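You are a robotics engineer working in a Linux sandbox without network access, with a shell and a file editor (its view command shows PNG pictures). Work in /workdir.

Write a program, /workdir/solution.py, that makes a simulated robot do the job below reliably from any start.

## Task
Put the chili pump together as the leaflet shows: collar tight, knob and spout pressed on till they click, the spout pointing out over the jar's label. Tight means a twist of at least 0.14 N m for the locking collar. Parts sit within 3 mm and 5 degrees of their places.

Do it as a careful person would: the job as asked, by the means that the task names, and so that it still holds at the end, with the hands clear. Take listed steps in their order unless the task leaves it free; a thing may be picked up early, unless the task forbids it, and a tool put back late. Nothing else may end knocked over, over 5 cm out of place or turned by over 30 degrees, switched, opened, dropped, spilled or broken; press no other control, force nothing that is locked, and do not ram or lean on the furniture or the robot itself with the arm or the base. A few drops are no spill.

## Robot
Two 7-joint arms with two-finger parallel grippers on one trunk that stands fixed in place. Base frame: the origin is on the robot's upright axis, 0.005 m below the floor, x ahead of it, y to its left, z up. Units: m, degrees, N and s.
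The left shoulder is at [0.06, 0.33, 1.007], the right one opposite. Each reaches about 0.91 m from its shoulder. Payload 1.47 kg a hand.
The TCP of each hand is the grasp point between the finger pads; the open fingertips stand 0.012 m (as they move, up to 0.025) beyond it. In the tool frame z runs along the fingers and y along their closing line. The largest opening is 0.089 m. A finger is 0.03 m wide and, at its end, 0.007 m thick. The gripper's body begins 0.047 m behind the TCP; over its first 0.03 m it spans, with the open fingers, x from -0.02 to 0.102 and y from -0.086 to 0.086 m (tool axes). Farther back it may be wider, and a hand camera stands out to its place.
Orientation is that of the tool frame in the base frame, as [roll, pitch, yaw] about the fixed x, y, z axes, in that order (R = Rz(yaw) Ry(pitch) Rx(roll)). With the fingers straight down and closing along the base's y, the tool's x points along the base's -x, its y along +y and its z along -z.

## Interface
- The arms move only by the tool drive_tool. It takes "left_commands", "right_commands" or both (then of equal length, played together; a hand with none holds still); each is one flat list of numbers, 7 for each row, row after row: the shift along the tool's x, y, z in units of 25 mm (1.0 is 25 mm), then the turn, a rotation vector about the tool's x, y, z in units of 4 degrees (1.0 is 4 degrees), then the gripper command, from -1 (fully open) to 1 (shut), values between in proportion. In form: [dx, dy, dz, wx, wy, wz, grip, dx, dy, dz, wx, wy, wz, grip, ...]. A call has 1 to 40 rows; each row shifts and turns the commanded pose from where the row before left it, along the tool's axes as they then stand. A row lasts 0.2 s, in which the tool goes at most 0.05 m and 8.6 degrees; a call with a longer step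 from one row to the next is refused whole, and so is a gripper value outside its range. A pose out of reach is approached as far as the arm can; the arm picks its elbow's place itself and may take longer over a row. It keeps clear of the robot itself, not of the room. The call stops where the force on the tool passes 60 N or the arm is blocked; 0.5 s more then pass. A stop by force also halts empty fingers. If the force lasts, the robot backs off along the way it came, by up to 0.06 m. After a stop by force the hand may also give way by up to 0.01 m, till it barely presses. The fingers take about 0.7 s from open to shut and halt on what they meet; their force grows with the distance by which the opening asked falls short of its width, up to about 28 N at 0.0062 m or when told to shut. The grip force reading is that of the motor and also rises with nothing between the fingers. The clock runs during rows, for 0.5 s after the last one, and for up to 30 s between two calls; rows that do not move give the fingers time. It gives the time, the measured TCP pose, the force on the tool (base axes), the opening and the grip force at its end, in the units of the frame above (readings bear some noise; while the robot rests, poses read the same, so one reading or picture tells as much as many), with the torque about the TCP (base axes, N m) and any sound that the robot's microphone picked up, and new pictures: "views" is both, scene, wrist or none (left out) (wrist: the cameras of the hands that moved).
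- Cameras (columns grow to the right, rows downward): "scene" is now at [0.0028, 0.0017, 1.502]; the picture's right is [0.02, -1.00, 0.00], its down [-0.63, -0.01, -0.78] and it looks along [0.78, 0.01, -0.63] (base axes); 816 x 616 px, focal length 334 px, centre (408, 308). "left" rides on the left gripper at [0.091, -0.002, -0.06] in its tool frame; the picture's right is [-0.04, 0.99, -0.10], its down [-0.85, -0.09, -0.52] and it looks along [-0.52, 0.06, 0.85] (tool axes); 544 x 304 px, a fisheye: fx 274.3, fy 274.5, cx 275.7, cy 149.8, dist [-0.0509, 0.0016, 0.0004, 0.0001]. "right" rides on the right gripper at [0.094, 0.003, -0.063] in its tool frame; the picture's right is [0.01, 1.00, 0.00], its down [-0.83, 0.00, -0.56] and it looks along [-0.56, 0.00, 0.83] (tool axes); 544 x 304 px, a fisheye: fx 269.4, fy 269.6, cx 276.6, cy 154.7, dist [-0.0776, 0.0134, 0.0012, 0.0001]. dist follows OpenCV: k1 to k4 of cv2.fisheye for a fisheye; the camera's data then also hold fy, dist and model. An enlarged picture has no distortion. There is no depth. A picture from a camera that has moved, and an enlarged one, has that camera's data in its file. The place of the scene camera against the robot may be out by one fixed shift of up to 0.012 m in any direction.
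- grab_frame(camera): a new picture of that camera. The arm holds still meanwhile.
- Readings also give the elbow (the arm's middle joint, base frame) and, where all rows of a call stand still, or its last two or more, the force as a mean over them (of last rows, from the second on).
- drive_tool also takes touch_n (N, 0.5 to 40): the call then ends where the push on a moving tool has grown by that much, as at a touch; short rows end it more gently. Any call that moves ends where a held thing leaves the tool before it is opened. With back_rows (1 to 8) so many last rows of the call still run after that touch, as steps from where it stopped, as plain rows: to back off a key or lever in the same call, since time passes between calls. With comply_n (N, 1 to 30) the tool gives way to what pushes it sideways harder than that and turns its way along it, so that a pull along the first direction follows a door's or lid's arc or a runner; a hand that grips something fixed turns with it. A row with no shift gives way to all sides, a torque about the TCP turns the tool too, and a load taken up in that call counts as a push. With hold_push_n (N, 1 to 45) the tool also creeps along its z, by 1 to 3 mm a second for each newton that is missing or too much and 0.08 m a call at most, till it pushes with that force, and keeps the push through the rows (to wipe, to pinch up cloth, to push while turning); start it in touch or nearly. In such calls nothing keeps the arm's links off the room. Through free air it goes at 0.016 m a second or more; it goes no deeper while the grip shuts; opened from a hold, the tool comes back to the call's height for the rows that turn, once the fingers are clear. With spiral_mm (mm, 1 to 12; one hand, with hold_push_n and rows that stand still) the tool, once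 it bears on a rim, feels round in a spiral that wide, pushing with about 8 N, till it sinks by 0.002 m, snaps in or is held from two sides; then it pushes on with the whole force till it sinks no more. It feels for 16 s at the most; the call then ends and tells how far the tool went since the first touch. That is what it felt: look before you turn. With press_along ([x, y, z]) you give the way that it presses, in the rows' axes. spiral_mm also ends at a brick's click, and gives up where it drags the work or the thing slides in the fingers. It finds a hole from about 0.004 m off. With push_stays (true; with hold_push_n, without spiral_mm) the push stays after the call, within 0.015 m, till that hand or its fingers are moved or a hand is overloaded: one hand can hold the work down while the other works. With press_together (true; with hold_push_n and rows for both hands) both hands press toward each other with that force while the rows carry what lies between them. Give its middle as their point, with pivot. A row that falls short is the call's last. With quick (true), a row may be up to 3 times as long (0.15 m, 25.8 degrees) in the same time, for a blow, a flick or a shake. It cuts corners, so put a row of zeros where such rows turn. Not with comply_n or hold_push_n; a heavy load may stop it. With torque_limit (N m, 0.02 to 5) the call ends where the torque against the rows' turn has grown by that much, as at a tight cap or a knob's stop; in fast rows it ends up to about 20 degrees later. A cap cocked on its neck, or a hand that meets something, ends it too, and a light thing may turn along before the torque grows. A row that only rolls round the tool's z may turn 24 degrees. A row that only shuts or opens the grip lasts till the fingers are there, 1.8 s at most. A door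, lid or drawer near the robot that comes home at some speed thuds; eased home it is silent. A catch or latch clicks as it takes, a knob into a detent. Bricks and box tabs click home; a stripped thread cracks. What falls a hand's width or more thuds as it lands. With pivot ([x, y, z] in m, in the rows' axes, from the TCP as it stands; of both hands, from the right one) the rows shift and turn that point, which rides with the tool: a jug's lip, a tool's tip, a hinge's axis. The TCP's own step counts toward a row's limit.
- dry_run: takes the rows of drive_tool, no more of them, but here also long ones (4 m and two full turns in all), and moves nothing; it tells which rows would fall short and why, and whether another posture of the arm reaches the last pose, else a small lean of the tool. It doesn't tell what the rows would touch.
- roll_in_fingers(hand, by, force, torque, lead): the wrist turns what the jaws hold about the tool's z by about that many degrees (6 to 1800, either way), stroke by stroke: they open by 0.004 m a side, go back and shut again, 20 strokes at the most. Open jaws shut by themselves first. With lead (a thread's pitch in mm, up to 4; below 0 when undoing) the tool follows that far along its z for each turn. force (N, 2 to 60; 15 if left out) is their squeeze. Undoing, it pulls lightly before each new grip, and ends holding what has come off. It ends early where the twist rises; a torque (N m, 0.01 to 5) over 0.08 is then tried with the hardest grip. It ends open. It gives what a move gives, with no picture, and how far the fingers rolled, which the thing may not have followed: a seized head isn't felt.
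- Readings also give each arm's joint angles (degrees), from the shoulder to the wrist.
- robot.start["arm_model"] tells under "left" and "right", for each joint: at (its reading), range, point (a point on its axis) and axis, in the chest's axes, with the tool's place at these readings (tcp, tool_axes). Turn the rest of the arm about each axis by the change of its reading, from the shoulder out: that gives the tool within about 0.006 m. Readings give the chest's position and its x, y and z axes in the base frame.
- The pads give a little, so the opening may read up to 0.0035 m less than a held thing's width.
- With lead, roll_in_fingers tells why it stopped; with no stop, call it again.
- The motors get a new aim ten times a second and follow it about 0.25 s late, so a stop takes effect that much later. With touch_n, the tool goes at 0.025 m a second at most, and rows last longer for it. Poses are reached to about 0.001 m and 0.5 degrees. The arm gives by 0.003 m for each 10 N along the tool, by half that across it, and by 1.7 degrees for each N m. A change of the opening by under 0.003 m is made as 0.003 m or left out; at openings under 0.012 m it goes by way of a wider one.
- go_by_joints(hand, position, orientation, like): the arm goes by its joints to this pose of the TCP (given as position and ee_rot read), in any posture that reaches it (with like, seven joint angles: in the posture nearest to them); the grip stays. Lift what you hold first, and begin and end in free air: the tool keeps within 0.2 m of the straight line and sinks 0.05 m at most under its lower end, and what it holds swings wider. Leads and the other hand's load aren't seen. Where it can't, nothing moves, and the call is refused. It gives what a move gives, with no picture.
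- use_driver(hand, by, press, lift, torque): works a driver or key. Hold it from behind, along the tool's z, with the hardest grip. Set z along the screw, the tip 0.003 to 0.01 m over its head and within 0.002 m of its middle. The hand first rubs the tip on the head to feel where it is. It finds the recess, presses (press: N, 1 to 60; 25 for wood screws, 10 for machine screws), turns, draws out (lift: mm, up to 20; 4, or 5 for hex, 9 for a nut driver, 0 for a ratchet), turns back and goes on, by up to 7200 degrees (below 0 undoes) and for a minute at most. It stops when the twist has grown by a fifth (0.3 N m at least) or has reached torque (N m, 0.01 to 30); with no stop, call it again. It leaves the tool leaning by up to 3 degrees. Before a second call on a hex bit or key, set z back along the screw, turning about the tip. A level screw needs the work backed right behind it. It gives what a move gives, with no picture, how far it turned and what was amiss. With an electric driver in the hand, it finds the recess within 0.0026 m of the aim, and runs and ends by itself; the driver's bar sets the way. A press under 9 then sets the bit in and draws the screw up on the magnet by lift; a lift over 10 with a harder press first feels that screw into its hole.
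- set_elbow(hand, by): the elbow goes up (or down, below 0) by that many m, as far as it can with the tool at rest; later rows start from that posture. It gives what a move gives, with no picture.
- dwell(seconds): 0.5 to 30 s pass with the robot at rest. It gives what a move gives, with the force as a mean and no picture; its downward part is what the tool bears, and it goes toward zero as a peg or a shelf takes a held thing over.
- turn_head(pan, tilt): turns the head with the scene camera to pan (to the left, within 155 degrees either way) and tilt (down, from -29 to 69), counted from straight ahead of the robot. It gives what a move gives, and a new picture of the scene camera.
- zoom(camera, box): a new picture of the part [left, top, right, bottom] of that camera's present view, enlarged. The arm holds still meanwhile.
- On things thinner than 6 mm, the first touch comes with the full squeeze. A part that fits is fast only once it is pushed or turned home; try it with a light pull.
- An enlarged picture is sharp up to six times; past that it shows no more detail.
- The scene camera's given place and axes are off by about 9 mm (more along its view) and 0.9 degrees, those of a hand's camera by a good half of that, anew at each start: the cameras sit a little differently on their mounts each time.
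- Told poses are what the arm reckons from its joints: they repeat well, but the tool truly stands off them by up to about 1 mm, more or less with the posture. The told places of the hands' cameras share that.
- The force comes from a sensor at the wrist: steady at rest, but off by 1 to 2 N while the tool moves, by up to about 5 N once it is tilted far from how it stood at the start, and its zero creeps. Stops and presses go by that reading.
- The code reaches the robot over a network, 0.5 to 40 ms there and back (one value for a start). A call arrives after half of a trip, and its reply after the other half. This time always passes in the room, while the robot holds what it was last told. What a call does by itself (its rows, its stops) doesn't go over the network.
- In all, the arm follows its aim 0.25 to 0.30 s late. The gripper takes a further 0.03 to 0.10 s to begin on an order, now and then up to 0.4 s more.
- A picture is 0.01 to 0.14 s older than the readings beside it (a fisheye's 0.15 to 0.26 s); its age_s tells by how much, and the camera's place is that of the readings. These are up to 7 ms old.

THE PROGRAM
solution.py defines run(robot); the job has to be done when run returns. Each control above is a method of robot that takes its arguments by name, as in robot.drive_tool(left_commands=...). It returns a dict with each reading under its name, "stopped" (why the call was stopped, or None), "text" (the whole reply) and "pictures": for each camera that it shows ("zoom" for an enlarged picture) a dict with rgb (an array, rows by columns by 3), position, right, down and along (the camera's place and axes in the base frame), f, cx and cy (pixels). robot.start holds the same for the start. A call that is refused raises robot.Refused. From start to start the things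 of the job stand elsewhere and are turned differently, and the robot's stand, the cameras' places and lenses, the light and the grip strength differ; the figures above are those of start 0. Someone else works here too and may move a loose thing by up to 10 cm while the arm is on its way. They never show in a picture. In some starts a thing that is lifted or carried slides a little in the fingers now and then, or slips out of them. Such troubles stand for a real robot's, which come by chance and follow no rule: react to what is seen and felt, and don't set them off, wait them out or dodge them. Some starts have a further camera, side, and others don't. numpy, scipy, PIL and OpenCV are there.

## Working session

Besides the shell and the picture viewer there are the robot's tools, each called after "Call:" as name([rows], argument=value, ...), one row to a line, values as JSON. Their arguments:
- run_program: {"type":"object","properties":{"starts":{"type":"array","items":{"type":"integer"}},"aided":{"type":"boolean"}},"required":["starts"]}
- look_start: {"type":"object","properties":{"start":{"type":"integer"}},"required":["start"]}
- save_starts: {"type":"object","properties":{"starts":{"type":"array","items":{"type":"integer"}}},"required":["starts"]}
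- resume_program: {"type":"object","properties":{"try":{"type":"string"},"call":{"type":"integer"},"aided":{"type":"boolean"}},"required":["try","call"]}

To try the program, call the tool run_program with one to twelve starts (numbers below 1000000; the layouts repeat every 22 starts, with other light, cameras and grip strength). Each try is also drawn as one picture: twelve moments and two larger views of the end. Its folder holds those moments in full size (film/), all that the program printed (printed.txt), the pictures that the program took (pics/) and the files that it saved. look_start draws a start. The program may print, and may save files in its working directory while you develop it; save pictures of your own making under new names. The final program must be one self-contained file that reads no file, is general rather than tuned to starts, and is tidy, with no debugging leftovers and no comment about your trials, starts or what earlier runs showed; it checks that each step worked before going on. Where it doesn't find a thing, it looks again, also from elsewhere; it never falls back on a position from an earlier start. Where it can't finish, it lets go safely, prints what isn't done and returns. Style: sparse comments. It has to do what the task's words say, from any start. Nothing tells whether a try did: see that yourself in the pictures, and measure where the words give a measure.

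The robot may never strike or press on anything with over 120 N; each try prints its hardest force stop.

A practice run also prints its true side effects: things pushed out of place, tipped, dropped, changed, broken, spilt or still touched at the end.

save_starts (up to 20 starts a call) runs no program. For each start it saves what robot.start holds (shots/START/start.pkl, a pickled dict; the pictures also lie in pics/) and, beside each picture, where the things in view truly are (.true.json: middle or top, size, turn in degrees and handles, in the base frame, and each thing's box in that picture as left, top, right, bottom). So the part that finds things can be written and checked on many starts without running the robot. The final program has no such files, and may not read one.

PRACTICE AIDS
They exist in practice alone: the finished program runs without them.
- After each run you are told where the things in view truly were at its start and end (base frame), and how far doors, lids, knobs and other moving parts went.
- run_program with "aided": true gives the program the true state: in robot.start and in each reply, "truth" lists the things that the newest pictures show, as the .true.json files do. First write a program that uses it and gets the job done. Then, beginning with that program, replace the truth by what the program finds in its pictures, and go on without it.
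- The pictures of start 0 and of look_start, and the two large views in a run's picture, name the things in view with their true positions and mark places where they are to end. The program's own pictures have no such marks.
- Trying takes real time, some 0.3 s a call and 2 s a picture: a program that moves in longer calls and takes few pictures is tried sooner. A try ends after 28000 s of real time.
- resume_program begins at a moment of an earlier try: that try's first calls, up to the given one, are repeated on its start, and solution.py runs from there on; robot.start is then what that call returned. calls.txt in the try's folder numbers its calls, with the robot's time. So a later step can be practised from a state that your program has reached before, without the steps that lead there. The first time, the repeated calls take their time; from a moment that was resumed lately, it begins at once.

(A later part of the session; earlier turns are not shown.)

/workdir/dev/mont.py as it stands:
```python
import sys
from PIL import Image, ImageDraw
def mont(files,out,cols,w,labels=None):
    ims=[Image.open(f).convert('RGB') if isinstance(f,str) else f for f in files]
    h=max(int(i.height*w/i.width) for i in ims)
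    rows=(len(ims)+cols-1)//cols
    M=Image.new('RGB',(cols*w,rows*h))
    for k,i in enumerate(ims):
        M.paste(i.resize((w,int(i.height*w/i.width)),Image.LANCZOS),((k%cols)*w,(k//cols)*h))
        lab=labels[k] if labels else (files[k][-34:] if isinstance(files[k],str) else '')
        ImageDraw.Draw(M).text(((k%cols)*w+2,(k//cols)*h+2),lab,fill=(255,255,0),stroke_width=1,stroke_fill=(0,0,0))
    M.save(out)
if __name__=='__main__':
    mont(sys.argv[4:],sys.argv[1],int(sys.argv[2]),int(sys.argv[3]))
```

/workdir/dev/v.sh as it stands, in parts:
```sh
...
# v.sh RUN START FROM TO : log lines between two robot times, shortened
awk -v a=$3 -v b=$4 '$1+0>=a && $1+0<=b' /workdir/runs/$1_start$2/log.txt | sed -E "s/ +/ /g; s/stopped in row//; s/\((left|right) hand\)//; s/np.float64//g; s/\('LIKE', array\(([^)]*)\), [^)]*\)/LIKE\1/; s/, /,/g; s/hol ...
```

Call:
resume_program(try="038_start100", call=405, aided=true)

```text
start 100: the program ran to its end; ended at 491 s after 20 calls; force stops 0; side effects: chili knob is still touched; picture: runs/041_start100/film.png
truly, at the start (base frame, m): pump jar middle [0.653, 0.182, 0.808], turned -117.0 degrees; pump body middle [0.616, -0.024, 0.837], turned 81.0 degrees; pump plunger middle [0.671, -0.123, 0.806], turned 18.0 degrees; locking collar middle [0.59, -0.161, 0.765], turned -81.0 degrees; plunger knob middle [0.74, -0.09, 0.757], turned -1.0 degrees; pump spout middle [0.748, -0.234, 0.754], turned -6.0 degrees
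truly, at the end (base frame, m): pump jar middle [0.67, 0.179, 0.808], turned -117.0 degrees; pump body middle [0.671, 0.179, 0.844], turned -117.0 degrees; pump plunger middle [0.694, 0.168, 0.925], turned 37.0 degrees; locking collar middle [0.693, 0.168, 0.92], turned -50.0 degrees; plunger knob middle [0.695, 0.167, 0.974], turned 16.0 degrees; pump spout middle [0.748, -0.234, 0.754], turned -6.0 degrees; pump leaflet middle [0.924, 0.406, 0.878], turned -97.0 degrees; pump parts board middle [0.627, -0.102, 0.763], turned -91.0 degrees
20 [0.703  0.1676 1.0129] [-0.6  1.  19.7] contact [0.6941 0.1669] None False
28 [0.7038 0.1673 1.0128] [-3.   1.9 28.1] contact [0.6929 0.1664] None False
32 [0.7034 0.1678 1.0119] [-5.   2.2 31.7] contact [0.6931 0.1683] None True
34 [0.7034 0.1678 1.0118] [-3.4  2.1 34.7] contact [0.6928 0.1678] None True
36 [0.7034 0.1678 1.0118] [-3.4  2.1 35.6] contact [0.6923 0.168 ] None True
38 [0.7033 0.1677 1.0118] [-4.2  2.3 37.9] contact [0.6931 0.1678] None True
39 [0.7033 0.1677 1.0118] [-4.4  2.4 38.9] contact [0.693  0.1682] None True
40 [0.7034 0.1677 1.0118] [-4.7  2.8 39.8] contact [0.6935 0.167 ] None True
41 [0.7035 0.1678 1.0118] [-4.9  2.7 41. ] contact [0.693  0.1681] None True
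42 [0.7041 0.1677 1.0125] [-2.1  0.6  3.6] contact [0.7073 0.1636] stopped in row 8 (left hand): the arm was blocked; the commanded pose is now the measured one True
43 [0.7041 0.1676 1.012 ] [-14.2   4.1  41.4] contact [0.6946 0.1686] None True
44 [0.7044 0.1675 1.0121] [-14.9   4.5  44.7] contact [0.6947 0.1677] None True
45 [0.7047 0.1674 1.0122] [-15.1   4.6  45.5] contact [0.695  0.1673] None True
plain [0.7055 0.1675 1.0129] [-2.5  0.9  3.9] contact [0.7058 0.1644] stopped in row 5 (left hand): the arm was blocked; the commanded pose is now the measured one True
plain [0.7059 0.1674 1.0128] [-2.3  0.9  6.2] contact [0.6989 0.1687] None True
plain [0.7059 0.1674 1.0127] [-2.7  1.3  8.5] contact [0.696  0.1648] None True
```

```bash
cd /workdir; grep -E "advance ->|TROUBLE|pick ->|place ->|sink ->|heard|check -> spout" runs/038_start101/log.txt | sed -E "s/ +/ /g; s/np.float64//g" | awk '$1>480' | cut -c1-170 | uniq | head -44; R=runs/038_start101; python dev/mont.py view/a.png 1 1500 $(ls $R/d*_spout.jpg | tail -12 | head -1) $(ls $R/d*_spout.jpg | tail -4 | head -1)
```

```text
 514.0 check -> spout 0.78 [ 0.6211 -0.3332 0.7483] lean 100.9@165 x@166.2 err [ 1.5 -0.6 -0.5] true yaw 174.0 tilt 99 d057 0.1s
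 521.7 TROUBLE in look_at_load the spout is not in the fingers
 521.7 check -> spout 0.25 [ 0.6206 -0.3329 0.7886] lean 100.7@157 x@-155.2 err [-10.4 1.1 34.1] true yaw 170.0 tilt 99 d059 0.1s
 534.4 check -> spout 0.18 [ 0.6173 -0.3302 0.7851] lean 108.5@160 x@152.8 err [-13.5 1.8 33.5] true yaw 170.0 tilt 99 d060 0.1s
 534.4 check -> spout 0.79 [ 0.6329 -0.3308 0.7486] lean 99.5@162 x@169.3 err [ 2. 0.1 -0.1] true yaw 170.0 tilt 99 d061 0.1s
 534.4 pick -> ('right', (6.27), '[ 0.6239 -0.3341 0.7677] lean 164.0@75 x@-15.3', '[ 0.6005 -0.0928 0.7805] lean 165.2@125 x@32.6') 9.5s
 558.2 check -> spout 0.83 [ 0.6318 -0.3318 0.7483] lean 99.4@162 x@169.3 err [ 0.8 -0.6 -0.4] true yaw 170.0 tilt 99 d063 0.2s
 565.9 place -> ('[ 0.6003 -0.0922 0.7794] lean 165.8@123 x@32.1', np.False_) 8.6s
 578.9 TROUBLE in travel the spout is not in the fingers
 578.9 check -> spout 0.16 [ 0.608 -0.0897 0.8221] lean 101.2@-150 x@-162.0 err [-7.5 28.3 64.3] true yaw 180.0 tilt 99 d066 0.1s
 593.4 check -> spout 0.09 [ 0.6112 -0.0889 0.8176] lean 92.5@-153 x@-174.0 err [-6.5 29.6 63.7] true yaw 180.0 tilt 99 d067 0.1s
 593.4 check -> spout 0.91 [ 0.6401 -0.133 0.7588] lean 98.9@172 x@179.5 err [1.9 0.8 0.5] true yaw 180.0 tilt 99 d068 0.1s
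 593.4 pick -> ('left', (3.63), '[ 0.6178 -0.1301 0.7762] lean 151.1@-6 x@-9.0', '[0.6314 0.0892 0.8876] lean 110.0@-54 x@126.1') 0.3s
 609.6 check -> spout 0.91 [ 0.6392 -0.1335 0.7591] lean 99.0@172 x@-178.3 err [1.1 0.3 0.4] true yaw 180.0 tilt 99 d070 0.1s
 617.3 place -> ('[0.6313 0.0893 0.8876] lean 109.6@-54 x@123.5', np.True_) 0.0s
 633.2 place -> ('[0.6315 0.09 0.8883] lean 109.6@-54 x@123.4', np.True_) 0.0s
 660.5 sink -> (True, (-0.0017)) 0.0s
 663.4 advance -> ('spout', False, array([ 0.0011, -0.0017, 0.1443, -0.1508])) 8.5s
 663.4 check -> spout 0.88 [0.643 0.0721 0.8704] lean 4.7@29 x@132.1 err [ 0.2 0.3 -0.5] true yaw 132.0 tilt 5 d075 0.1s
 663.4 pick -> ('left', (0.38), '[0.6472 0.0752 0.8988] lean 165.4@-142 x@42.4', '[0.6459 0.074 0.8972] lean 170.4@-144 x@36.0') 0.7s
 674.6 check -> spout 0.87 [0.6432 0.0721 0.871 ] lean 5.1@30 x@132.3 err [ 0.6 0.5 -0.1] true yaw 132.0 tilt 5 d077 0.1s
 682.8 place -> ('[0.6465 0.0742 0.8971] lean 171.2@-147 x@35.9', np.True_) 0.0s
 684.6 . l 10 [0.6472, 0.0751, 0.9789] [-179.7, 12.3, 39.3] F [0.3, -0.2, -0.6] Mz -0.01 w 0.0 heard: thud stopped in row 6 (left hand): the held thing left the tool
 684.6 TROUBLE in travel the spout is not in the fingers
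 684.6 check -> spout 0.39 [0.6434 0.0767 0.9533] lean 14.3@21 x@131.2 err [ -98.1 -125. 224. ] true yaw 174.0 tilt 53 d080 0.1s
 693.6 check -> spout 0.19 [0.6338 0.0736 0.8724] lean 11.2@-55 x@122.9 err [-107.7 -139. 150.2] true yaw 174.0 tilt 53 d081 0.1s
 693.6 check -> spout 0.34 [0.7542 0.1851 0.7545] lean 111.4@20 x@-1.2 err [ 2. -0.6 -4.7] true yaw 174.0 tilt 53 d082 0.1s
 693.6 check -> spout 0.49 [0.7453 0.1341 0.7635] lean 111.3@-50 x@-171.5 err [ -22.4 -132.5 14.5] true yaw 174.0 tilt 53 d083 0.1s
 693.6 check -> spout 0.26 [0.7641 0.1793 0.7493] lean 98.3@23 x@74.2 err [ 10. -6.2 -12.4] true yaw 174.0 tilt 53 d084 0.1s
 693.6 check -> spout 0.61 [0.8222 0.3534 0.7326] lean 78.4@-142 x@153.7 err [ 13.5 134. -1.9] true yaw 174.0 tilt 53 d085 0.1s
 693.6 TROUBLE in pick no hand can take the spout
 693.6 check -> spout 0.58 [0.8272 0.3554 0.731 ] lean 77.1@-151 x@154.1 err [ 19.1 142.8 -5.3] true yaw 174.0 tilt 53 d087 0.1s
 693.6 TROUBLE in pick no hand can take the spout
 693.6 check -> spout 0.67 [0.8332 0.3596 0.7306] lean 78.2@-160 x@156.8 err [ 26.2 153.4 -9.7] true yaw 174.0 tilt 53 d089 0.1s
 693.6 TROUBLE in pick no hand can take the spout
 693.6 check -> spout 0.83 [0.8361 0.3637 0.7293] lean 77.4@-169 x@172.1 err [ 31.5 163.3 -13.8] true yaw 174.0 tilt 53 d091 0.1s
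 693.6 TROUBLE in pick no hand can take the spout
 693.6 check -> spout 0.79 [0.8366 0.3646 0.7297] lean 77.2@-171 x@177.7 err [ 32.8 165.6 -14.3] true yaw 174.0 tilt 53 d093 0.1s
 693.6 TROUBLE in pick no hand can take the spout
 693.6 check -> spout 0.46 [0.8402 0.3658 0.7275] lean 77.6@-175 x@-168.4 err [ 37.7 169.1 -18.7] true yaw 174.0 tilt 53 d095 0.1s
 693.6 check -> spout 0.35 [0.8381 0.3649 0.7279] lean 76.2@-176 x@-168.0 err [ 36. 168.4 -17.8] true yaw 174.0 tilt 53 d096 0.1s
 693.6 check -> spout 0.39 [0.7559 0.1847 0.7462] lean 87.1@24 x@156.2 err [ 1.8 0.4 -5.9] true yaw 174.0 tilt 53 d097 0.1s
 693.6 check -> spout 0.59 [0.8205 0.3453 0.7427] lean 85.3@-144 x@137.7 err [ 10.2 126.2 4.4] true yaw 174.0 tilt 53 d098 0.1s
 693.6 pick -> ('left', (22.71), '[0.761 0.3486 0.7809] lean 139.3@-76 x@-45.2', '[ 0.5805 -0.1494 0.7693] lean 121.1@8 x@7.9') 9.0s
```

View /workdir/view/a.png

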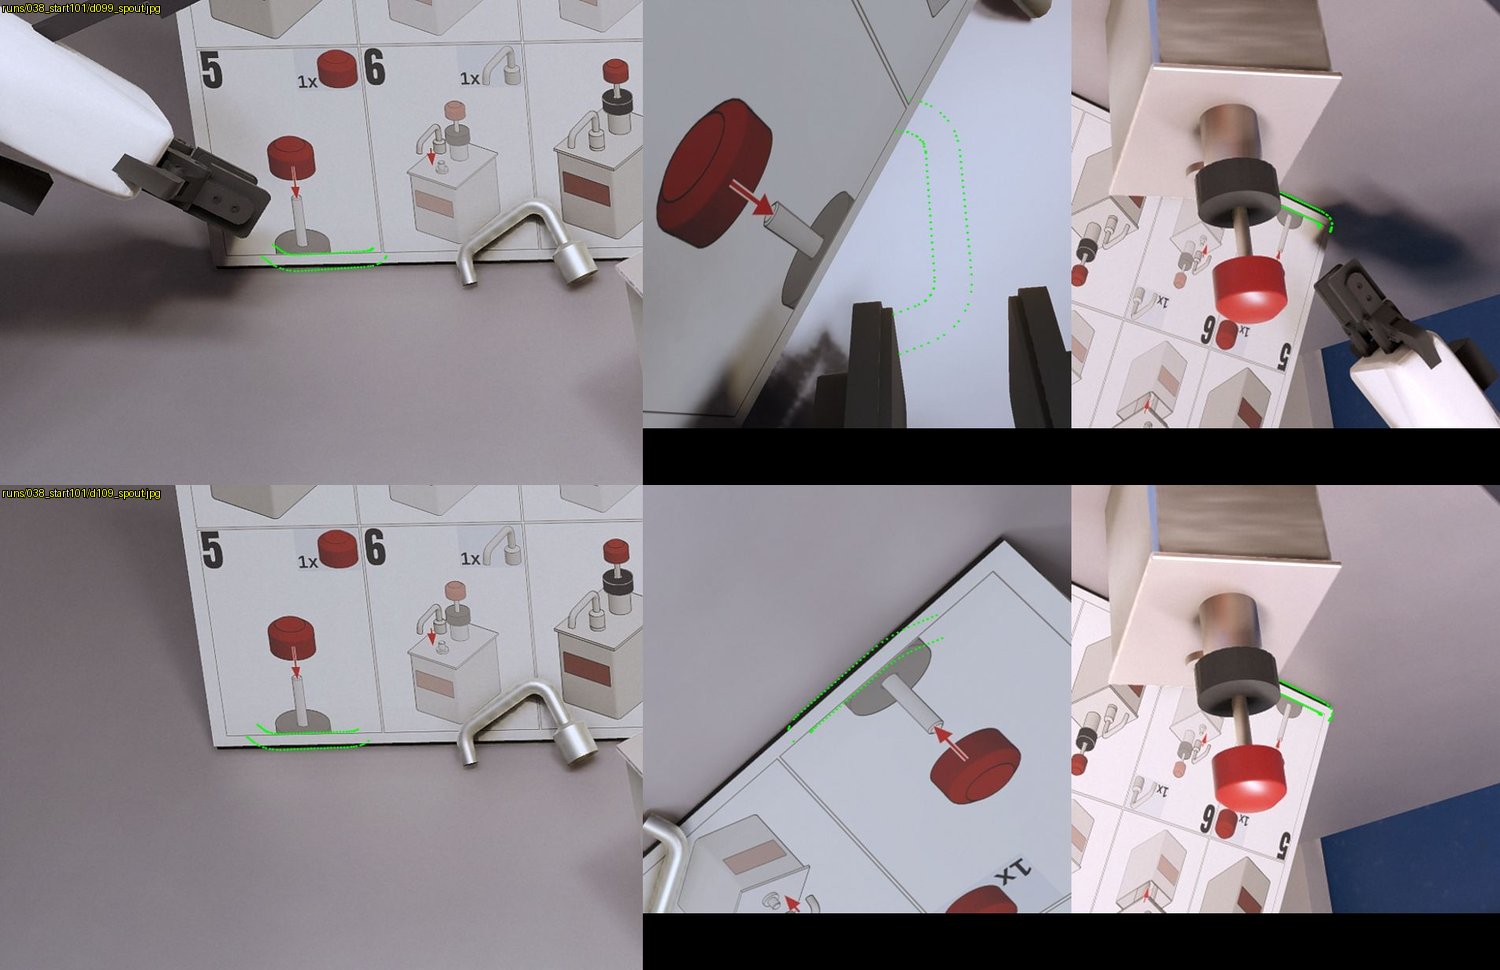

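```bash
cd /workdir; wc -l src/*; cat src/j_job.py
```

```text
   266 src/a_geom.py
   112 src/b_shapes.py
   142 src/c_fit.py
    98 src/d_search.py
   128 src/e_arm.py
   136 src/f_world.py
   329 src/g_plan.py
   148 src/h_rig.py
   231 src/i_eyes.py
   538 src/j_job.py
  2128 total


# ---------------------------------------------------------------- the job

TIGHT = 0.24  # N m, safely over what is asked
PITCH = 0.002
# A part that comes to rest higher than this above its place bears on a rim.
CAUGHT = {'body': 0.0025, 'plunger': 0.0492, 'collar': 0.008, 'knob': 0.007, 'spout': 0.007}


class Load:
    def __init__(self, arm, name, grasp, width):
        self.arm, self.name, self.grasp, self.width = arm, name, grasp, width


class Job:
    def __init__(self, robot):
        self.rig, self.world = Rig(robot), World()
        self.eyes, self.planner = Eyes(self.rig, self.world), Planner(self.world, self.rig.arms)
        self.load = None
        self.parked, self.homes = set(self.rig.arms), {}
        self.tight = False

    # ------------------------------------------------------------ getting about

    def travel(self, arm, goal, may_go_back=True):
        rig, load = self.rig, self.load
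        other = next(other for other in rig.arms if other is not arm)
        self.park(other)
        self.parked.discard(arm)
        things = [*self.world.besides(load and load.name), rig.links(other),
                  Thing('gripper', rig.gripper(other).shape, rig.tool(other))]
        points = rig.gripper(arm).points
        if load:
            points = np.vstack([points, apply(inv(load.grasp), SHAPES[load.name].points)])
        upright = load.grasp if load and load.name == 'body' else DOWN
        try:
            postures, tools = self.planner.way(arm, rig.angles(arm), rig.tool(arm), goal, points, things, upright, bool(load))
        except NoWay:
            if load or not may_go_back or arm not in self.homes:
                raise
            rig.pass_through(arm, self.planner.way_back(arm, rig.angles(arm), self.homes[arm], points, things))
            return self.travel(arm, goal, False)
        rig.pass_through(arm, postures)
        time = np.linspace(0, 1, len(tools) // 3 + 2)
        stopped = rig.drive(arm, tools[np.round((len(tools) - 1) * time ** 2 * (3 - 2 * time)).astype(int)])
        self.feel_load()
        if stopped:
            raise Trouble(stopped)
        if norm(rig.tool(arm)[:3, 3] - goal[:3, 3]) > 0.002:
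            rig.move(arm, goal)

    def park(self, *arms):
        for arm in arms:
            if arm not in self.parked and not (self.load and self.load.arm is arm):
                self.travel(arm, arm.rest)
                self.rig.grip(arm, OPEN)
                self.parked.add(arm)
                self.homes[arm] = self.rig.angles(arm)

    def watch(self, point):
        """Lets both hands rest with their cameras facing a point."""
        for arm in self.rig.arms:
            inward, tools = -np.sign(arm.shoulder[1]) * np.array([0, 0.04, 0.08]), []
            for y, lean in itertools.product(inward, range(0, 31, 5)):
                place = arm.shoulder + REST + (0, y, 0)
                tools += list(shift(*place) @ turn('z', heading(point - place)) @ turn('y', -lean) @ DOWN @ spins(range(0, 360, 5)))
            tools = np.array(tools)
            cameras, (_, wrists, *_, rolls) = tools @ self.rig.mounts[arm.name], arm.posture(tools)
            cost = (arm.strain(tools) + (angle(cameras[:, :3, 2], point - cameras[:, :3, 3]) / 12) ** 2
                    + 10 * (rolls * arm.posture(arm.rest)[5] < 0) + 20 * np.abs(tools[:, 1, 3] - arm.shoulder[1])
                    + 200 * np.maximum(ARM_RADIUS + 0.035 - inside(self.world.walls, wrists), 0))
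            arm.rest = tools[cost.argmin()]
            self.parked.discard(arm)
            self.park(arm)

    def look_round(self, arm):
        """Views with the hand pointing at the work and rolled to either side: they tell how its camera is tilted."""
        point, views = self.world.focus, []
        side = np.sign(arm.posture(arm.rest)[5])
        aims = np.array([shift(*point) @ turn('z', heading(point - arm.shoulder)) @ turn('y', -lean) @ DOWN
                         @ shift(z=-0.26 / np.cos(np.radians(lean))) for lean in range(15, 50, 5)])
        with contextlib.suppress(Trouble):
            for tool in aims[arm.strain(aims).argmin()] @ spins(side * np.array([100, 0, -100])):
                self.travel(arm, tool)
                views.append(self.rig.zoom(arm.name, point, 0.26))
        self.park(arm)
        return [view for view in views if view]

    def prepare(self):
        rig, eyes = self.rig, self.eyes
        for arm in rig.arms:
            self.parked.discard(arm)
            self.park(arm)
            if not eyes.calibrate_hand(arm):
                rig.move(arm, arm.rest @ turn('y', 20))
                eyes.calibrate_hand(arm)
                rig.move(arm, arm.rest)
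        for y in (0, 0.3, -0.3):
            rig.turn_head(np.mean([arm.shoulder for arm in rig.arms], axis=0) + (0.6, y, -0.2))
            if eyes.find_board():
                middle = self.world.things['board'].at * [1, 0.5, 1] + 0.08 * UP
                rig.turn_head(middle * [1, 0, 1])
                eyes.find_table()
                self.watch(middle)
                if eyes.match_cameras():
                    return
        raise Trouble('the parts board was not found')

    # ------------------------------------------------------------ keeping track of things

    def peek(self, point, along=-UP):
        """Lets a free hand's camera look at a point, about along that direction."""
        options = []
        for arm in self.rig.arms if not self.load else ():
            toward = turn('z', heading(point - arm.shoulder))
            for lean, spin in itertools.product((0, 20, 40), spins(range(-135, 136, 45))):
                turned = toward @ turn('y', -lean) @ DOWN @ spin
                camera = turned @ self.rig.mounts[arm.name]
                tool = shift(*point - camera[:3, 3] - 0.42 * camera[:3, 2]) @ turned
                options.append((arm.strain(tool) + angle(camera[:3, 2], along) / 10, arm, tool))
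        for cost, arm, tool in sorted(options, key=lambda option: option[0])[:3]:
            if np.isfinite(cost):
                with contextlib.suppress(Trouble):
                    return self.travel(arm, tool)

    def searches(self, name, hint):
        """Ever wider searches: near the hint, on top of the jar, all over the table, and from above."""
        world, seek = self.world, self.eyes.seek
        hint, board = np.r_[hint[:2], world.level], world.things.get('board')
        yield from (seek(name, hint, 0.17 + 2 * SHAPES[name].radius, usual) for usual in (True, False))
        if 'jar' in world.things:
            top = world.things['jar'].point((0, 0, JAR_HEIGHT + 0.003))
            yield from (seek(name, top, 0.12, usual, top[2] - 0.02 * (name == 'body')) for usual in (False, True))
        for place, usual in itertools.product(((0.05, -0.4, 0), (0.05, 0.45, 0), (0.35, 0, 0)), (True, False)):
            yield seek(name, (board.at if board else hint) + place, 0.25, usual)
        for thing in (world.things[other] for other in ('jar', 'board') if other in world.things):
            behind = thing.at + 0.08 * unit(thing.at * [1, 1, 0])
            self.peek(behind)
            yield from (seek(name, behind, 0.2, usual) for usual in (True, False))

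    def discover(self, name, hint, patience=None):
        best = (0, None)
        for guess in itertools.islice(self.searches(name, hint), patience):
            best = max(best, guess, key=lambda guess: guess[0])
            if best[0] > SURE:
                break
        return best[1] if best[0] > LIKELY else None

    def find(self, name):
        """Makes sure of where a loose thing is now."""
        world = self.world
        for _ in range(2):
            if name in ORDER[1:] and name in world.things and world.misfit(name)[0] < 0.01:
                self.eyes.gauge(name)
            if self.eyes.confirm(name):
                return
            self.park(*self.rig.arms)
        thing = self.discover(name, (world.things.pop(name, None) or world.things['board']).middle)
        if not thing:
            raise Trouble(f'the {name} was not found')
        world.things[name] = thing

    def find_jar(self):
        self.find('jar')
        jar = self.world.things['jar']
        along = jar.pose[:3, 1] * np.sign(jar.pose[:3, 1] @ jar.at)
        for side in (1, -1, 0):
            if self.eyes.read_label():
                return
            self.peek(jar.middle, side * along - UP)
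        del self.world.things['jar']
        raise Trouble('the label was not seen')

    def find_pump(self):
        """Makes sure of where the jar is, with the parts that are in it."""
        world, eyes = self.world, self.eyes
        if not eyes.confirm('body' if world.fitted else 'jar'):
            self.park(*self.rig.arms)
            if not world.fitted:
                self.find_jar()
            elif not eyes.confirm('body'):
                last = {part: world.things.pop(part) for part in ('jar', *world.fitted)}
                pump = self.discover('pump', last['jar'].at)
                world.things.update(last)
                if not pump:
                    raise Trouble('the jar was not found')
                world.things['body'] = make('body', pump.pose @ SEATS['body'])
        world.reseat()

    # ------------------------------------------------------------ holding

    def feel_load(self):
        load = self.load
        if load:
            self.world.things[load.name] = make(load.name, self.rig.tool(load.arm) @ inv(load.grasp))
            if self.rig.width(load.arm) < min(load.width - 0.005, 0.012):
                self.load = None
                raise Trouble(f'the {load.name} is not in the fingers')

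    def held(self):
        """The held part, free to have slid, swung and rolled between the pads."""
        self.feel_load()
        part, pads = self.world.things[self.load.name], self.rig.pads(self.load.arm)
        x, _, z = part.pose[:3, 2] @ pads[:3, :3]
        part.doubt, part.hinge = (0.006, 0.0003, 0.006, 0.7, 5, 4), pads @ turn('y', heading((z, x)))
        return part

    def look_at_load(self):
        load, part = self.load, self.held()
        tool, views, best = self.rig.tool(load.arm), self.eyes.close_views(part), (0, None)
        swings = [part.hinge @ turn('y', swung) @ inv(part.hinge) for swung in sorted(range(-90, 91, 10), key=abs)]
        for change in swings + [shift(z=-slid) for slid in np.arange(0.008, 0.6 * part.shape.radius, 0.008)]:
            guess = copy.copy(part)
            guess.pose = change @ part.pose
            score = trial(guess, views, self.world.besides(), (0.012, 0.006, 0.003, 0.0015, 0.0008)[part.name != 'body':])
            best = max(best, (score, guess), key=lambda guess: guess[0])
            if score > SURE:
                break
        if best[0] > LIKELY:
            load.grasp = inv(best[1].pose) @ tool
        self.feel_load()

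    def close_on(self, arm, tool, width):
        if self.rig.creep(arm, tool, 5) > 0.0035:
            self.withdraw(arm, width)
            raise Trouble('the fingers met something on their way')
        self.rig.grip(arm, 0)
        if not -0.0045 < self.rig.width(arm) - width < 0.0025:
            self.withdraw(arm, width)
            raise Trouble('the grip is not as wide as the part')

    def withdraw(self, arm, width):
        """Opens the hand and draws it back till nothing is left between the fingers."""
        rig, world = self.rig, self.world
        rig.grip(arm, max(width, rig.width(arm) - 0.008) + SPARE)
        self.load, tool = None, rig.tool(arm)
        for distance in STANDOFF + np.array([0, 0.015, 0.03]):
            if world.clearance(apply(backed(tool, distance), gripper(0).points), world.besides()).min() > 0.012:
                break
        rig.drive(arm, straight(tool, backed(tool, distance), 0.012))

    def approach(self, arm, tool, width):
        self.rig.grip(arm, width + SPARE)
        self.travel(arm, backed(tool))

    def take(self, name):
        world, rig, planner = self.world, self.rig, self.planner
        for _ in range(4):
            choice, planned = planner.pick(name), world.things[name].pose
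            arm, tool, width = choice.arm, choice.tools[0], choice.width
            grasp = inv(planned) @ tool
            planner.tried.append(tool)
            self.approach(arm, tool, width)
            for thing in world.besides(name, 'leaflet', *world.fitted):
                if thing.distance(tool[None, :3, 3])[0] < 0.06:
                    self.eyes.confirm(thing.name)
            self.find(name)
            world.rest_on_table(name)
            seen = world.things[name].pose
            if gap(name, planned, seen) < 0.01 and np.isfinite(planner.tightness(name, seen @ grasp, width, choice.slack + 0.15)):
                if norm(offset(rig.tool(arm), backed(tool))) > 0.05:  # the hand has made way for a look
                    self.approach(arm, tool, width)
                rig.move(arm, backed(seen @ grasp, 0.035))
                self.close_on(arm, seen @ grasp, width)
                self.load = Load(arm, name, grasp, width)
                return
        raise Trouble(f'the {name} cannot be gripped')

    def lift(self):
        load, part = self.load, self.held()
        if load.name != 'body' or not self.world.entered('body'):
            self.rig.drive(load.arm, straight(self.rig.tool(load.arm), lifted(part) @ load.grasp, 0.008, 3))
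        self.look_at_load()

    def set_down(self, tool):
        """Sets the held part on the table, unless it has shifted in the fingers on the way."""
        load = self.load
        self.travel(load.arm, shift(z=LIFT) @ tool)
        expected = self.world.things[load.name].pose
        self.look_at_load()
        if gap(load.name, expected, self.world.things[load.name].pose) > 0.01:
            return False
        self.rig.creep(load.arm, shift(z=-0.015) @ tool, 4)
        return True

    def align(self, height):
        """Brings the held part over its place, judging both in the same pictures; gives the tool pose at that place."""
        world, rig, load = self.world, self.rig, self.load
        for _ in range(3):
            part = self.held()
            views = self.eyes.compare(part, ENTRY[load.name])
            if not views:
                return None
            if agreement(part, views, world.besides()) > LIKELY:
                load.grasp = inv(part.pose) @ rig.tool(load.arm)
            else:
                self.look_at_load()
            home = world.seat(load.name) @ load.grasp
            hover = shift(z=height) @ home
            if load.name in ('collar', 'knob'):
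                rod = world.things['plunger']
                rod.doubt = (0.0003, 0.0003, 0.002, 0.7, 0.7, 0)
                trial(rod, views, world.besides(), (0.002, 0.001, 0.0005))
                hover = shift(*(rod.point(0.1 * UP) - world.seat('knob')[:3, 3])[:2]) @ hover
            error = offset(hover, rig.tool(load.arm))
            if norm(error[:2]) > 0.0004 or np.degrees(norm(error[3:])) > 0.6:
                rig.drive(load.arm, straight(rig.tool(load.arm), hover))
            if norm(error[:2]) < 0.0015 and np.degrees(norm(error[3:])) < 2:
                return home

    def sink(self, home):
        """Lowers the held part into its place, feeling for the way in where it bears on a rim."""
        rig, arm, name = self.rig, self.load.arm, self.load.name
        unloaded = rig.reading(arm, 'force')
        for attempt in range(3):
            if attempt:
                rig.push(arm, 8, spiral_mm=3)
                home = shift(*(rig.tool(arm) - home)[:2, 3]) @ home
            rig.creep(arm, shift(z=-0.009) @ home, 3.5, 0.002)
            self.feel_load()
            if (rig.tool(arm) - home)[2, 3] > CAUGHT[name]:
                self.look_at_load()
                slid = (self.world.seat(name) @ self.load.grasp - home)[2, 3]
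                home = shift(z=slid * (slid > 0.004)) @ home
            high = (rig.tool(arm) - home)[2, 3]
            if high < -0.006:
                break
            if high < CAUGHT[name]:
                if name in ('plunger', 'spout'):
                    self.bear(arm, name, home, unloaded, 29)  # the pads slide at about this force
                return True
        return False

    def bear(self, arm, name, home, unloaded, most=45):
        """Pushes a part down, ever harder, till it is home. The arm is kept in line as it bends; a part that sticks is rocked."""
        rig, seat, force, stalls, bent = self.rig, self.world.seat(name), 13, 0, np.zeros(6)
        phases = np.linspace(0, 4 * np.pi, 11)
        rocking = np.diff(np.c_[np.cos(phases), np.sin(phases), 0 * phases] * np.sin(phases / 4)[:, None], axis=0)
        axes, pivot = np.kron(np.eye(2), home[:3, :3]), (inv(home) @ seat)[:3, 3].tolist()
        while stalls < 3 and (name == 'plunger' or not rig.clicked):
            tool = rig.tool(arm)
            if (tool - home)[2, 3] < (0.0015 if name == 'plunger' else -0.006):
                break
            mend = 0.7 * offset(seat, tool @ inv(home) @ seat) * [1, 1, 0, 1, 1, 1]
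            mend[:2] += np.clip(0.0003 * (rig.reading(arm, 'force') - unloaded)[:2], -0.002, 0.002)
            steps = np.c_[0 * rocking - 0.0005 * stalls * UP, np.radians(0.7 * stalls + (name == 'plunger')) * rocking]
            if rig.push(arm, force, (steps + mend / len(steps)) @ axes, pivot=pivot):
                return
            sunk, bent = (tool - rig.tool(arm))[2, 3], bent + mend
            stalls += force == most and sunk < 0.001
            force = min(force + 8 * int(sunk < 0.005), most)
        rig.push(arm, max(1, unloaded[2] + 1), np.outer((0.35, 0.3, 0.2, 0.1, 0.05, 0), -bent) @ axes, pivot=pivot)

    def deliver(self):
        world, rig, load = self.world, self.rig, self.load
        for attempt in range(5):
            if attempt:
                self.find_pump()
            tool, on_pump = self.planner.place(load)
            if not on_pump:
                if self.set_down(tool):
                    return
                continue
            load.grasp, rise = inv(world.seat(load.name)) @ tool, world.rise(load.name)
            if load.name == 'spout' and not attempt:
                with contextlib.suppress(NoWay):
                    self.travel(load.arm, shift(z=0.12) @ tool)  # for a look before going down beside the knob
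                continue
            if not world.entered(load.name):
                self.travel(load.arm, shift(z=rise) @ tool)
            home = self.align(rise)
            if home is not None and load.name == 'body' and rig.creep(load.arm, shift(z=0.016) @ home, 5) < 0.004:
                home = self.align(0.014)
            if home is not None:
                if self.sink(home):
                    return
                rig.creep(load.arm, shift(z=0.012) @ rig.tool(load.arm), 5)
                self.feel_load()
        raise Trouble(f'the {load.name} does not go into its place')

    # ------------------------------------------------------------ making fast

    def stroke(self, name, sweeps):
        """The best grasp for turning a part by one of the sweeps, and that sweep."""
        starts, grasps, choices = twins(name, self.world.things[name].pose), grasps_of(name), {}
        for arm, (sweep, extra) in itertools.product(self.rig.arms, sweeps.items()):
            stages = [self.planner.options(arm, name, starts @ spin, grasps, 0, extra)
                      for spin in spins(np.linspace(0, sweep, int(abs(sweep)) // 30 + 2))]
            stages[0].cost = np.mean([stage.cost for stage in stages], axis=0)
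            choices[self.planner.choose(arm, name, stages[0])] = sweep
        best = best_of(choices, f'no hand can turn the {name}')
        return best.arm, inv(self.world.things[name].pose) @ best.tools[0], best.width, choices[best]

    def tighten(self):
        """Screws the collar down, then nips it up. Bearing on it keeps the jar from turning along."""
        world, rig = self.world, self.rig
        high, snug, self.tight = world.misfit('collar')[1], False, False
        collar = world.things['collar'] = make('collar', shift(z=high) @ world.seat('collar'))
        arm, grasp, width, sweep = self.stroke('collar', {-165: 0, -105: 0.4, -60: 1, -30: 3})
        self.approach(arm, collar.pose @ grasp, width)
        for _ in range(int(2000 / -sweep)):
            if self.tight or not self.eyes.confirm('body'):
                break
            collar.pose = pose(collar.pose[:3, :3], world.seat('collar')[:3, 3] + high * UP)
            unloaded, zero = rig.reading(arm, 'force'), rig.torque(arm, collar.at)
            self.close_on(arm, collar.pose @ grasp, width)
            if snug:
                for _ in range(14):
                    rig.twist(arm, collar.at, -2, 16)
                    if rig.torque(arm, collar.at) - zero > TIGHT:
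                        self.tight = True
                        break
                snug = False
            else:
                snug = rig.twist(arm, collar.at, sweep, 10, torque_limit=0.12)
                high = max(high + sweep / 360 * PITCH, 0)
            rig.push(arm, max(1, unloaded[2] + 1))
            rig.grip(arm, width + SPARE)
            rig.twist(arm, collar.at, wrap(heading((collar.pose @ grasp @ inv(rig.tool(arm)))[:3, 0])))
        self.withdraw(arm, width)

    def press(self, name):
        """Presses a part home with the shut fingertips."""
        world, rig, planner = self.world, self.rig, self.planner
        crown = shift(*{'plunger': (0, 0, 0.1), 'knob': (0, 0, 0.023), 'spout': (0, -0.011, 0.061)}[name])
        pokes = Grasps([(spin @ turn('y', tilt) @ DOWN @ shift(z=-fingertip(0)), -SPARE, abs(tilt) / 15)
                        for tilt in range(-28, 29, 7) for spin in spins(range(0, 360, 30))])
        top = pose(at=(world.things[name].pose @ crown)[:3, 3])
        best = best_of([planner.choose(arm, name, planner.options(arm, name, top[None], pokes, 0.025)) for arm in rig.arms],
                       f'no hand can press the {name}')
        arm, poke = best.arm, inv(top) @ best.tools[0]
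        rig.clicked = False
        rig.grip(arm, 0)
        self.travel(arm, shift(z=0.025) @ top @ poke)
        part = world.things[name]
        if self.eyes.compare(part, crown[2, 3]):
            top, unloaded = (part.pose @ crown)[:3, 3], rig.reading(arm, 'force')
            rig.move(arm, shift(*top + 0.008 * UP) @ poke)
            rig.creep(arm, shift(*top - 0.01 * UP) @ poke, 4)
            self.bear(arm, name, shift(*(world.seat(name) @ crown)[:3, 3] - top) @ rig.tool(arm), unloaded)
            rig.drive(arm, straight(rig.tool(arm), shift(z=0.04) @ rig.tool(arm), 0.008))

    # ------------------------------------------------------------ the steps

    def advance(self, name):
        """Does the next thing that a part needs; tells whether it needs nothing more."""
        world = self.world
        self.find_pump()
        self.find(name)
        if world.entered(name):
            self.eyes.compare(world.things[name], SHAPES[name].middle[2])
        sideways, high, tilt, yaw = world.misfit(name)
        fast = {'collar': self.tight, 'knob': self.rig.clicked, 'spout': self.rig.clicked}.get(name, True)
        askew = {'body': max(sideways, high) > 0.003 or max(tilt, abs(yaw)) > 3, 'spout': not fast and abs(yaw) > 3}
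        if not world.entered(name) or askew.get(name):
            self.rig.clicked = False
            self.take(name)
            self.lift()
            self.deliver()
            self.feel_load()
            self.withdraw(self.load.arm, self.load.width)
        elif name == 'body' or fast and high < 0.002:
            return True
        elif name == 'collar':
            self.tighten()
        else:
            self.press(name)
        return False

    def let_go(self):
        """Puts down whatever is held, on a free spot if there is a way to one."""
        with contextlib.suppress(Trouble):
            if self.load and not self.world.entered(self.load.name):
                self.set_down(self.planner.lay_aside(self.load))
        if self.load:
            arm, width = self.load.arm, self.load.width
            self.rig.creep(arm, shift(z=self.world.level - self.rig.tool(arm)[2, 3]) @ self.rig.tool(arm), 4)
            with contextlib.suppress(Trouble):
                self.feel_load()
            self.withdraw(arm, width)

    def install(self, name):
        reason = f'the {name} does not go home'
        self.planner.tried.clear()
        for _ in range(14):
            try:
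                if self.advance(name):
                    return self.world.fitted.append(name)
            except Trouble as trouble:
                reason = trouble
                self.let_go()
        raise Trouble(reason)

    def survey(self):
        world = self.world
        for name in ('body', 'jar', 'leaflet', *ORDER[1:]):
            thing = self.discover(name, world.things['board'].at, 2)
            if thing:
                world.things[name] = thing
            if thing and name == 'jar':
                self.watch(world.focus + 0.04 * UP)
                self.eyes.match_cameras()
        self.eyes.match_cameras([view for arm in self.rig.arms for view in self.look_round(arm)])
        self.find_jar()

    def inspect(self):
        """With the hands clear, strikes off the parts that are seen not to sit as they should."""
        world, wrong = self.world, []
        self.park(*self.rig.arms)
        self.find_pump()
        for name in ORDER[2:]:
            part = make(name, world.seat(name))
            views = self.eyes.compare(part, part.shape.middle[2])
            world.things[name] = part
            sideways, high, _, yaw = np.abs(world.misfit(name))
            if not views or agreement(part, views, world.besides()) < LIKELY or max(sideways, high) > 0.003 or yaw > 5:
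                wrong.append(name)
        world.fitted = [name for name in world.fitted if name not in wrong]

    def assemble(self):
        self.prepare()
        self.survey()
        for name in ORDER:
            self.install(name)
        self.inspect()


def run(robot):
    job = Job(robot)
    try:
        job.assemble()
    except Trouble as trouble:
        print(f'Stopped: {trouble}.')
    with contextlib.suppress(Trouble):
        job.park(*job.rig.arms)
    missing = [name for name in ORDER if name not in job.world.fitted]
    print('Not done: ' + ', '.join(missing) + '.' if missing else 'The pump is put together.')
```

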